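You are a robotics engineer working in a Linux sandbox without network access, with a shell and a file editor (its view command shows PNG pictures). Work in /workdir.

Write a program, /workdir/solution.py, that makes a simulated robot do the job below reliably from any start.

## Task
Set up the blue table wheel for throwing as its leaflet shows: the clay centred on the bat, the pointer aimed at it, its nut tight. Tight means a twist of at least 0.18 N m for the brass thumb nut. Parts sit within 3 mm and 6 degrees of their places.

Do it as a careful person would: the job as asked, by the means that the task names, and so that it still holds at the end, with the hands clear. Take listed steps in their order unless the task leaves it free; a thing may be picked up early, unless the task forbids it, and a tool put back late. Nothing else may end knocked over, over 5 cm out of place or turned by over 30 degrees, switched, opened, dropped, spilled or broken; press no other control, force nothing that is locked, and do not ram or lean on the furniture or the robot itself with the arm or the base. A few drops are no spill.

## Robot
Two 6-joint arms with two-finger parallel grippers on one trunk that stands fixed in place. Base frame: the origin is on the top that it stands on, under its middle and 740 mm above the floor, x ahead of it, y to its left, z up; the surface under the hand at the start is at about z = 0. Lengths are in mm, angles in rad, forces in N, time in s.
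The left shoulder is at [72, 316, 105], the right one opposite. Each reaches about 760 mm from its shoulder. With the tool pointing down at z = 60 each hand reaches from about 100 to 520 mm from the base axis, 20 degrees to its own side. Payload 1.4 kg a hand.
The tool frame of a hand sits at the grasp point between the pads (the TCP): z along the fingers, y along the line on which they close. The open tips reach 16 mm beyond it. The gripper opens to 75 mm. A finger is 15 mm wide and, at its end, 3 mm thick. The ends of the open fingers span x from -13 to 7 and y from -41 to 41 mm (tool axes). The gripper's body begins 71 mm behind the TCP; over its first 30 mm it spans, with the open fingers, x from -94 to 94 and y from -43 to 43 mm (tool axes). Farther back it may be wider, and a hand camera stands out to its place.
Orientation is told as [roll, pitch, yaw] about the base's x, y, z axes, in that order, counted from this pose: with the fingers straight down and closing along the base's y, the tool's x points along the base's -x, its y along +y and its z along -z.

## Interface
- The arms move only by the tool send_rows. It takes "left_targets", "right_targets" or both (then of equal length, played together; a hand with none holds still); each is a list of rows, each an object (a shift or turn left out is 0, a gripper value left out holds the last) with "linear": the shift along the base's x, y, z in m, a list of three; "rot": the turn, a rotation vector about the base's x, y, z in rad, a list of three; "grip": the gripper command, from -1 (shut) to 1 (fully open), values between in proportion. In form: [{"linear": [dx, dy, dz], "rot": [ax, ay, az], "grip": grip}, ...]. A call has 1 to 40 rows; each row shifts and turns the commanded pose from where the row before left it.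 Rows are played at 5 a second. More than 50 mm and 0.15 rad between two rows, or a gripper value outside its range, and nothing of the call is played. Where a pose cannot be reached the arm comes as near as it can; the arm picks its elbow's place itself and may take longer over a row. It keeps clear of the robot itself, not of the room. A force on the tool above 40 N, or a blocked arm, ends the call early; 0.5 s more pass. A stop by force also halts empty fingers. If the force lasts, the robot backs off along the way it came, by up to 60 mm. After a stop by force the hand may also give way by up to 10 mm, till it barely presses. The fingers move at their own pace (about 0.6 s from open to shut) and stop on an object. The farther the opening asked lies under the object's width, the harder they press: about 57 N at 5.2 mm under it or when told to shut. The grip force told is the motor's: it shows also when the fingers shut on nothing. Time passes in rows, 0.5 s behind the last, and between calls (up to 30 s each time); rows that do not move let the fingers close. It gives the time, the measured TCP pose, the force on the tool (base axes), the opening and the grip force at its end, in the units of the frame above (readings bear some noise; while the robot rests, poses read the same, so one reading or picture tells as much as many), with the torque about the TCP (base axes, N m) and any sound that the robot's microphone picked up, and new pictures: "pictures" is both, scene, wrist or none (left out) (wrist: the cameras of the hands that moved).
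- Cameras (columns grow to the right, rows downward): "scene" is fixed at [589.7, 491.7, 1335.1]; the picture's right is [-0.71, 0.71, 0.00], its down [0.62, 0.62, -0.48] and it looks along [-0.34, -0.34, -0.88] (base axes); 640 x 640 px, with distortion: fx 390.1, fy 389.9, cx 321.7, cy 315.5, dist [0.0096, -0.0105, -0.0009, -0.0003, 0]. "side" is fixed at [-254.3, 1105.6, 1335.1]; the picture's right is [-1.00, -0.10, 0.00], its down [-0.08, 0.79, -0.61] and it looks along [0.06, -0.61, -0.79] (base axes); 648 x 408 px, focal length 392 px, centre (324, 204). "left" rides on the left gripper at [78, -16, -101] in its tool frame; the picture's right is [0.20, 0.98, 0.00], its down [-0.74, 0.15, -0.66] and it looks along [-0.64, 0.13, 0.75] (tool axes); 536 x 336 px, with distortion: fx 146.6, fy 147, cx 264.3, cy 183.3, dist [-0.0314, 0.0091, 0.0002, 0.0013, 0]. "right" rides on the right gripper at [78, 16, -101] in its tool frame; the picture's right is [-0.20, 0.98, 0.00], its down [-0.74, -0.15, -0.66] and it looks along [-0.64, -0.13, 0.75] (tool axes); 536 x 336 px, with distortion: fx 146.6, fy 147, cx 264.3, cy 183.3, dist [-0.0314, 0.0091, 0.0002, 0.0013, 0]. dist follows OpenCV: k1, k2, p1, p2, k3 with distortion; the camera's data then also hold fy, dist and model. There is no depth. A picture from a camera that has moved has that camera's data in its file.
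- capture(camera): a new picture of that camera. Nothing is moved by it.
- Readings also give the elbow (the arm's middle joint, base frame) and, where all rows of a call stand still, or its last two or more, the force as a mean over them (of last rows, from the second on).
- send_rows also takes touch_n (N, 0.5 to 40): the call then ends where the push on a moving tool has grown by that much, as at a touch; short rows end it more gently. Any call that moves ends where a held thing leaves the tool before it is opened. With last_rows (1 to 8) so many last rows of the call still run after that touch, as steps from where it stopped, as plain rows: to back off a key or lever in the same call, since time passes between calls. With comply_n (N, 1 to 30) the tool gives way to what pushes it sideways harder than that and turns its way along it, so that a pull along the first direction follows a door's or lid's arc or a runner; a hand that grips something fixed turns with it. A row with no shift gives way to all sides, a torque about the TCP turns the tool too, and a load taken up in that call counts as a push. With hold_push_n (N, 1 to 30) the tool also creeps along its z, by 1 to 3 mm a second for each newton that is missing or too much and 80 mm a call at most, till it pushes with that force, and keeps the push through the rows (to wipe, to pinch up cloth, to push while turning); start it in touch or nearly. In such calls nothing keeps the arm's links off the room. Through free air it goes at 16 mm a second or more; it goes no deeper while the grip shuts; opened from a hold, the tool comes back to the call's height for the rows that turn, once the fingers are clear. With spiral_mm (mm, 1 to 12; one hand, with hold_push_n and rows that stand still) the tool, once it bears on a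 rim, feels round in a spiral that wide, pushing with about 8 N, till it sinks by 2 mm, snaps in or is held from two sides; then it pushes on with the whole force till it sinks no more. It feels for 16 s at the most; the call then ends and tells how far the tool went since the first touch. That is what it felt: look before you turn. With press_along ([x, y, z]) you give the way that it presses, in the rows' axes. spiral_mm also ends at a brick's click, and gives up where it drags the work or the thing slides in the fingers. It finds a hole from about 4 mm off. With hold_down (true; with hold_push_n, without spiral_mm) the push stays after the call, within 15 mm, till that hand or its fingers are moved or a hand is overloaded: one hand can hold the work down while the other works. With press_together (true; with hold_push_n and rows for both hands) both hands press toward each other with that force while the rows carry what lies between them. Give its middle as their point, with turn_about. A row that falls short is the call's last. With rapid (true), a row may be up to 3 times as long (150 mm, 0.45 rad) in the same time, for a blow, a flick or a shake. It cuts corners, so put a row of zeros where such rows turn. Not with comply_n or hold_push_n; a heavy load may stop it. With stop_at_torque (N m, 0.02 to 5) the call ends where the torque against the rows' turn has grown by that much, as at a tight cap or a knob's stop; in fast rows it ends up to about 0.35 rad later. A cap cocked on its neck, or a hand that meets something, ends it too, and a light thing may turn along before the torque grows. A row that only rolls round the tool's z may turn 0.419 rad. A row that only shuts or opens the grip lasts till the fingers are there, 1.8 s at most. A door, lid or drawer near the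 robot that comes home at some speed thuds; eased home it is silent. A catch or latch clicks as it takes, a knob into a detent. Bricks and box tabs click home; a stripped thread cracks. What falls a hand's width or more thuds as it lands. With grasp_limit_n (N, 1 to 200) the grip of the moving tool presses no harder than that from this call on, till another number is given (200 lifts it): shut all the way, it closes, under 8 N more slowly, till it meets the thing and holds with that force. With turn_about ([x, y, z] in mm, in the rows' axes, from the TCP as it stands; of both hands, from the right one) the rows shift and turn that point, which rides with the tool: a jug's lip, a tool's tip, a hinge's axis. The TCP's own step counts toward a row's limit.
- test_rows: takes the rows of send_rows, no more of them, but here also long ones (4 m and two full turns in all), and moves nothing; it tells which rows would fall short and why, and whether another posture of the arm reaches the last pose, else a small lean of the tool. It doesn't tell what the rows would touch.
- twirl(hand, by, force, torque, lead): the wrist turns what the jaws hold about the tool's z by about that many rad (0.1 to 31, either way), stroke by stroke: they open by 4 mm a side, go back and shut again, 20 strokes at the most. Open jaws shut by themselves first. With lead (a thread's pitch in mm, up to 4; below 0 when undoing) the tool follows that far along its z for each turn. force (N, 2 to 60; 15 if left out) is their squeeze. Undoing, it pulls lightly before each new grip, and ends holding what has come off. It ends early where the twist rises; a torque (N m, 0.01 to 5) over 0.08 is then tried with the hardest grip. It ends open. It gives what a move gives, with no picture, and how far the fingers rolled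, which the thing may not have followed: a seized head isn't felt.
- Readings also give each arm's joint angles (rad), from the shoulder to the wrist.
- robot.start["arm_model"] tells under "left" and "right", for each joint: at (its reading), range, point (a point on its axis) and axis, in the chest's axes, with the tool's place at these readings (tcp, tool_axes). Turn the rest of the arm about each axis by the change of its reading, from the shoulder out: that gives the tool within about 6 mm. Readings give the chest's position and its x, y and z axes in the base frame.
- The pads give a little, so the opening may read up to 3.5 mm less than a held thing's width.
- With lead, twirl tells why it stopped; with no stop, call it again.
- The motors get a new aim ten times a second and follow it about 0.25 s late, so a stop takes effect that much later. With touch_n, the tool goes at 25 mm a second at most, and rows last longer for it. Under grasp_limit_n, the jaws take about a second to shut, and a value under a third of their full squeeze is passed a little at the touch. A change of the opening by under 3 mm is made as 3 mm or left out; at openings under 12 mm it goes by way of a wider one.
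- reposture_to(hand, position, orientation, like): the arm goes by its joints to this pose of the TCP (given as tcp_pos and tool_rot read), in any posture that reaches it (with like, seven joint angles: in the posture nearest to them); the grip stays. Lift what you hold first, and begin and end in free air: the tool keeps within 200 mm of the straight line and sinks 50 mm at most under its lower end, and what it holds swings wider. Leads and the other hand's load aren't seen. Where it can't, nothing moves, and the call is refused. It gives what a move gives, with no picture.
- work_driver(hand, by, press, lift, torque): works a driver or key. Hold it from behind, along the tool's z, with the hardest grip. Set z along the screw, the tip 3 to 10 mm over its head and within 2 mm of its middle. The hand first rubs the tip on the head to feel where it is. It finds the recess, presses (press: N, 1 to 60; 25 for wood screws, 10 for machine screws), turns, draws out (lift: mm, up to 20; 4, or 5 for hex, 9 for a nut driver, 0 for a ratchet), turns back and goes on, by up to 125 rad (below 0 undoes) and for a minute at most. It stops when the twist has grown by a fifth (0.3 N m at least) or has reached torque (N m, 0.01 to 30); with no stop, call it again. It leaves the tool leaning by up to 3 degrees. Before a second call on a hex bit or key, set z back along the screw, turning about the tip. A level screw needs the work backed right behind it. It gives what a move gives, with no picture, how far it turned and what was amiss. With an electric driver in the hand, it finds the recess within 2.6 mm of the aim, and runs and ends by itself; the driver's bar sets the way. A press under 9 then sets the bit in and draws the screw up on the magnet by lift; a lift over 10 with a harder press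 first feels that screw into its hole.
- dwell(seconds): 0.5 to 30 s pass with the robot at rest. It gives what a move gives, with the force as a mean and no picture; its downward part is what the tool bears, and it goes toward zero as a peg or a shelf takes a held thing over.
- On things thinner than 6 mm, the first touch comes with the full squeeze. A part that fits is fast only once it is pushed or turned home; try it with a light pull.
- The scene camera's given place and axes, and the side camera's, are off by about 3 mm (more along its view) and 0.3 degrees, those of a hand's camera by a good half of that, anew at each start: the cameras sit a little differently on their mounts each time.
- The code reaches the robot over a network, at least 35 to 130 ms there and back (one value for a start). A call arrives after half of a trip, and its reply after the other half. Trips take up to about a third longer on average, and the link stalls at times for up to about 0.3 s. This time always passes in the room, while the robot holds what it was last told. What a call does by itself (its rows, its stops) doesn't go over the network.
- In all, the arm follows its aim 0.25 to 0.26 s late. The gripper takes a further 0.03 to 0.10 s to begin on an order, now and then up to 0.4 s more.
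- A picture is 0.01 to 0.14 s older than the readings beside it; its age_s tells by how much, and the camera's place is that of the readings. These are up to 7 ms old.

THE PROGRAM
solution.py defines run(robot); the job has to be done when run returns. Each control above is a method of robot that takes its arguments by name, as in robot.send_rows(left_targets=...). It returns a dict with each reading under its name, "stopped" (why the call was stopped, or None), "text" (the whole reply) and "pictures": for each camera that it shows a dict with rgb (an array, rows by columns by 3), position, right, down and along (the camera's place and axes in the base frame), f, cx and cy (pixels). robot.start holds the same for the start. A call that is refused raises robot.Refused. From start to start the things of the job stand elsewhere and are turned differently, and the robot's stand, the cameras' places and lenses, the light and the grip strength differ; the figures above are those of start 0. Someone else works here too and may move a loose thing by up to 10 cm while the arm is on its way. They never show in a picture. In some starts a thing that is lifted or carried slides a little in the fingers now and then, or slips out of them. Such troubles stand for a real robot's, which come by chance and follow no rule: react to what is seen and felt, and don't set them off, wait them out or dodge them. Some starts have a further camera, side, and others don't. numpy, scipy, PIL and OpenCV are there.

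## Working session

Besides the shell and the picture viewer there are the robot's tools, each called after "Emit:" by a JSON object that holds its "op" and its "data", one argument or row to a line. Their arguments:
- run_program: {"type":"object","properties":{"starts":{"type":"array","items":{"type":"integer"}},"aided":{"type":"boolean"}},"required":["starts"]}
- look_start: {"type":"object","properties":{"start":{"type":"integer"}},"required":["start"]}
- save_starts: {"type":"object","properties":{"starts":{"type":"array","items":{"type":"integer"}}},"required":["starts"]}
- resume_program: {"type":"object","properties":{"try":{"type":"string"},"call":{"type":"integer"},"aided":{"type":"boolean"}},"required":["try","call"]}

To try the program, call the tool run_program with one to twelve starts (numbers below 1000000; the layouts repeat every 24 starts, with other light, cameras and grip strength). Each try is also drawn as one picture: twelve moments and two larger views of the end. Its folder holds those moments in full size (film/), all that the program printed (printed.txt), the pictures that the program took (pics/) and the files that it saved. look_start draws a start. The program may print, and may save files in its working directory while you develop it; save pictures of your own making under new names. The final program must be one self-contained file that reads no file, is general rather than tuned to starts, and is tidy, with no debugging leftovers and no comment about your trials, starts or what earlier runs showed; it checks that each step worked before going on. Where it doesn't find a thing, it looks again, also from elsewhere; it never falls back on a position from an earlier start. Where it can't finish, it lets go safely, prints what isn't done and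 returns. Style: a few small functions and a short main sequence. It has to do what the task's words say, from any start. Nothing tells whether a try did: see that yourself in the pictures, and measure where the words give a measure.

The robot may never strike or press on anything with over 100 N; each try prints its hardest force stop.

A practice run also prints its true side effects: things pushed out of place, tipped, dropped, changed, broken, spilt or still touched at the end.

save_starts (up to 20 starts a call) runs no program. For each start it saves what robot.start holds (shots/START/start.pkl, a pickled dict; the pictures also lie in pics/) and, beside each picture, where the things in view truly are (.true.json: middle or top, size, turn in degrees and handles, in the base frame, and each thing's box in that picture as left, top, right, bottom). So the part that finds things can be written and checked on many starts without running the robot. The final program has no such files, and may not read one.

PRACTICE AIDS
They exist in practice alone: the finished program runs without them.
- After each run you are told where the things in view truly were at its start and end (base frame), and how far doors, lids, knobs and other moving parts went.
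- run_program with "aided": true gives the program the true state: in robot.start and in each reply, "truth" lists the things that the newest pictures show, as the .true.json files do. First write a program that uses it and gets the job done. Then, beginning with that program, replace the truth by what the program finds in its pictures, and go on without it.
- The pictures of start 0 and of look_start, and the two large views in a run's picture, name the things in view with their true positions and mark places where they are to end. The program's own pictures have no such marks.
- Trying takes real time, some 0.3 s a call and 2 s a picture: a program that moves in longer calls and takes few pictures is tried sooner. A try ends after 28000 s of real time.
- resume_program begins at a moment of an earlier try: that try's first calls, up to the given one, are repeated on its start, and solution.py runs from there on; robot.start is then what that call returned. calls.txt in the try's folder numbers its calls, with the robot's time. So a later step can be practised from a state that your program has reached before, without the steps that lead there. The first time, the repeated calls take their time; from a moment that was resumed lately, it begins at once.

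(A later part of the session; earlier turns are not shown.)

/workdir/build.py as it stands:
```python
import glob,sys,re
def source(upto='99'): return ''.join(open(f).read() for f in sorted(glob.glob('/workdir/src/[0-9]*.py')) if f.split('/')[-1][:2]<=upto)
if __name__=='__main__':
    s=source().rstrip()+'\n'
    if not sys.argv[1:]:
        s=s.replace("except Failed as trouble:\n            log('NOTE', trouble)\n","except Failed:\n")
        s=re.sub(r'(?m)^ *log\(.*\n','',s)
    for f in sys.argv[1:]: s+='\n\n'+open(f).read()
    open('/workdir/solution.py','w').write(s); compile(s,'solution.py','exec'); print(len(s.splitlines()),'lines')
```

```bash
cd /workdir && awk '/^274 /{p=1} p' runs/054_start216/log.txt | grep -E "NOTE|HUNT|FOUND|PLAN|BALL|grasp_limit|SEAT|FREE|left \[" | cut -c1-200 | head -90; cat zm.py
```

```text
   HUNT ball 5 [423.   3.   0.] 10 -> 0.58 [423.7   3.2   8.5  -2.7  -1.7 147.1] 9s
   FOUND ball [423.7   3.2   8.5  -2.7  -1.7 147.1]
PLAN ball left 0.96 False [  2.8   1.6  28.5 166.5  44.6 -29.4]
   look284 l [-0.4 -0.7  0.4 -0.1 -0.1  0. ] BALL:0.89([0.5 0.  0.4]2.3) whee:0.81 head:0.90 pan:0.86 pan:0.82!6 bat:0.90 rest:0.64 rack:0.78 pin:0.76 post:0.77 nut:0.90
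   look286 l [-0.5 -0.6 -0.1  0.  -0.  -0.2] BALL:0.84 whee:0.83 head:0.92 pan:0.90 pan:0.84 bat:0.87 rest:0.57 rack:0.78 pin:0.76 post:0.84 nut:0.89
   look288 l [-0.4 -1.3 -0.1 -0.1 -0.1 -0.1] BALL:0.84 whee:0.85 head:0.81 pan:0.93 pan:0.91 bat:0.92 rest:0.63 rack:0.75 pin:0.69 post:0.81 nut:0.87
NOTE the ball cannot be reached so
   HUNT ball 3 [423.   2.   0.] 50 -> 0.69 [424.    2.9   9.6   3.1  -4.1 -95.9] 10s
   HUNT ball 5 [422.   3.   0.] 10 -> 0.52 [423.8   2.4   9.8  -2.6  -4.2  -5. ] 10s
   HUNT ball 3 [423.   2.   0.] 110 -> 0.71 [424.4   3.3   9.3   4.6  -2.2 -88. ] 10s
   HUNT ball 5 [423.   3.   0.] 10 -> 0.53 [425.6   2.6   7.6   5.9  -4.1 -89.8] 13s
   HUNT ball 3 [422.   2.   0.] 25 -> 0.65 [ 423.7    2.9   10.     1.8   -3.1 -125.6] 9s
   HUNT ball 5 [423.   3.   0.] 10 -> 0.52 [ 424.3    3.4    9.9    5.    -2.3 -124.2] 9s
   HUNT ball 3 [422.   5.   0.] 25 -> 0.67 [424.3   3.2   9.7  -3.2  -4.   59.7] 8s
   HUNT ball 5 [422.   3.   0.] 10 -> 0.48 [ 424.9    2.8    9.7    6.7   -3.2 -150.5] 8s
   HUNT ball 3 [423. 182.   0.] 90 -> 0.72 [426.4   2.3   6.4  -0.8  -1.3 127.2] 8s
   HUNT ball 5 [426.   2.   0.] 10 -> 0.49 [424.1   3.5   8.9  -1.6  -0.8 120.7] 6s
   HUNT ball 3 [ 423. -178.    0.] 90 -> 0.68 [423.9   4.5   9.1   3.4  -1.5   3.2] 6s
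   HUNT ball 5 [423.   3.   0.] 10 -> 0.58 [423.3   3.5   9.2  -0.7  -0.5 121.1] 7s
   FOUND ball [423.3   3.5   9.2  -0.7  -0.5 121.1]
PLAN ball right 0.61 True [ -0.8   3.1  28.5  99.4 129.5 -17.5]
   look402 r [-0.2  0.9 -0.1  0.  -0.2  0. ] BALL:0.72([ 0.1 -0.4  0.1]1.3) whee:0.74 head:0.79 pan:0.69 pan:0.65 bat:0.74 rest:0.48 rack:0.58 pin:0.38 pin:0.88 post:0.80
   look404 r [ 1.1 -1.1  0.4  0.  -0.1 -0.2] BALL:0.70([-0.3 -0.2  0.1]1.4) whee:0.71 head:0.69 pan:0.70 pan:0.60 bat:0.72 rest:0.42 rack:0.60 pin:0.86 post:0.84
   look406 r [ 0.4 -0.3  0.   0.1 -0.  -0.1] BALL:0.66 whee:0.73 head:0.58 pan:0.60 pan:0.73 bat:0.64 rest:0.46 rack:0.60 post:0.52
   look409 r [ 0.6  1.1 -0.4  0.2 -0.2  0.1] BALL:0.58 whee:0.78 pan:0.68 bat:0.76 rest:0.42 rack:0.57
410 t1193.5 r n1 {'grasp_limit_n': 6} at [421.4   1.4  37.3] want [0. 0. 0.] lag [-0.3 -0.8 -0.9] F [ 0.6  0.1 -0.1] M [0.03, -0.02, -0.01] w 50.4 6.6  
   look413 r [-0.3 -0.3 -0.5 -0.1  0.1 -0. ] BALL*:0.63 whee:0.77 head:0.67 pan:0.55 pan:0.41 bat:0.76 rest:0.37 rack:0.64
   look415 r [ 0.3 -0.4 -0.8  0.  -0.  -0. ] BALL*:0.54 whee:0.66 pan:0.82 rest:0.54 rack:0.70 post:0.79 nut:0.73
   look418 r [-0.   0.  -0.1  0.  -0.1  0.1] BALL*:0.59 whee:0.61 rest:0.50 rack:0.79 post:0.78 nut:0.91
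   look424 r [ 0.2  0.7  0.7  0.1 -0.2  0.1] BALL*:0.55([-3.9 -0.  -0.5]6.7) whee:0.55 rest:0.53 rack:0.76 post:0.83
   look426 r [-0.1 -0.4 -0.3 -0.   0.  -0.1] BALL*:0.51 whee:0.49 rest:0.58 rack:0.75 post:0.86
   left [ 4.11 -1.24  6.52]
   SEAT [ 3.94 -1.83  6.84 -4.36 -5.   -0.02]
   look430 r [-0.   0.4 -0.6  0.1 -0.   0. ] BALL:0.33 whee:0.68 pan:0.90 pan:0.86 rest:0.53 rack:0.74 post:0.74 nut:0.39
   FREE [ 0.  0.  0.  0.  0. -0.]
NOTE the ball is not where it was put
   HUNT ball 3 [278.  -9.   0.] 50 -> 0.62 [279.4 -10.    4.7  -0.   -0.    7.8] 8s
   HUNT ball 5 [279. -10.   0.] 10 -> 0.52 [280.4  -9.    3.   -0.    0.   29.8] 8s
   HUNT ball 3 [278.  -9.   0.] 110 -> 0.44 [283.5 -10.4   2.3   0.   -0.   66.8] 8s
   HUNT ball 5 [284. -10.   0.] 10 -> 0.42 [281.8  -9.6   2.6  -0.   -0.   94.5] 8s
   HUNT ball 3 [281. -10.   0.] 25 -> 0.47 [280.9  -9.8   3.6  -0.   -0.  -57.2] 6s
   HUNT ball 5 [281. -10.   0.] 10 -> 0.45 [280.4  -9.2   4.4  -0.    0.   87.7] 8s
   HUNT ball 3 [281. -16.   0.] 25 -> 0.46 [280.7  -9.4   3.3  -0.   -0.   61.7] 6s
   HUNT ball 5 [281.  -9.   0.] 10 -> 0.45 [280.6  -9.6   3.5  -0.   -0.  -36.5] 8s
   HUNT ball 3 [278. 171.   0.] 90 -> 0.51 [285.8 -11.5   0.1  -0.   -0.   -0.4] 7s
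   HUNT ball 5 [286. -12.   0.] 10 -> 0 [ 272.7  -13.3    7.9    0.4   -0.3 -119.9] 6s
   HUNT ball 3 [ 278. -189.    0.] 90 -> 0 [ 278.8   -9.     7.8    0.4   -0.3 -119. ] 5s
   HUNT ball 3 [98. -9.  0.] 90 -> 0.43 [281.  -11.5   4.    0.    0.  -84.5] 9s
   HUNT ball 5 [281. -11.   0.] 10 -> 0.45 [280.4 -11.    3.6   0.    0.  -61.2] 8s
   HUNT ball 3 [458.  -9.   0.] 90 -> 0 [278.7  -9.1   0.    0.    0.  -59.4] 5s
# zoomed crops around a body: python zm.py RUN name size k1 k2 ...
import build,sys; exec(build.source('80')); exec(open('devlib.py').read())
def log(*a): pass
def crop(view,uv,h,sc,bodies=()):
    u,v=np.round(uv).astype(int); M=np.array([[sc,0,-(u-h)*sc+(sc-1)/2],[0,sc,-(v-h)*sc+(sc-1)/2]],float)
    im=cv2.warpAffine((255*(view.image[:,:,::-1]/255)**.7).astype(np.uint8),M,(2*h*sc,2*h*sc),flags=cv2.INTER_CUBIC)
    for b in bodies:
        E=view.edges(b,b.pose)
        for p in view.pixels(place(inv(view.camera.pose)@b.pose,E[:,:3])): cv2.circle(im,tuple(np.round(M@[*p,1]).astype(int).tolist()),1,(0,255,0),-1)
    return im
if __name__=='__main__':
    run,h=sys.argv[1],int(sys.argv[2]); ims=[]
    for a in sys.argv[3:]:
        k,*at=a.split(':'); c,arm,view,wanted=restore(run,int(k)); arm.look(*wanted,view=view); b=([t for t in c.things if t.held]+wanted[::-1])[0]
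        p=np.array([float(x) for x in at[0].split(',')]) if at else b.shape.middle
        uv=view.pixels(place(inv(view.camera.pose)@b.pose,p)); sc=max(1,190//h)
        A,B=crop(view,uv,h,sc),crop(view,uv,h,sc,c.things[1:]); cv2.putText(A,k,(2,14),0,.5,(255,0,255)); ims.append(np.vstack([A,B]))
    cv2.imwrite('v/z.png',np.hstack(ims))
```

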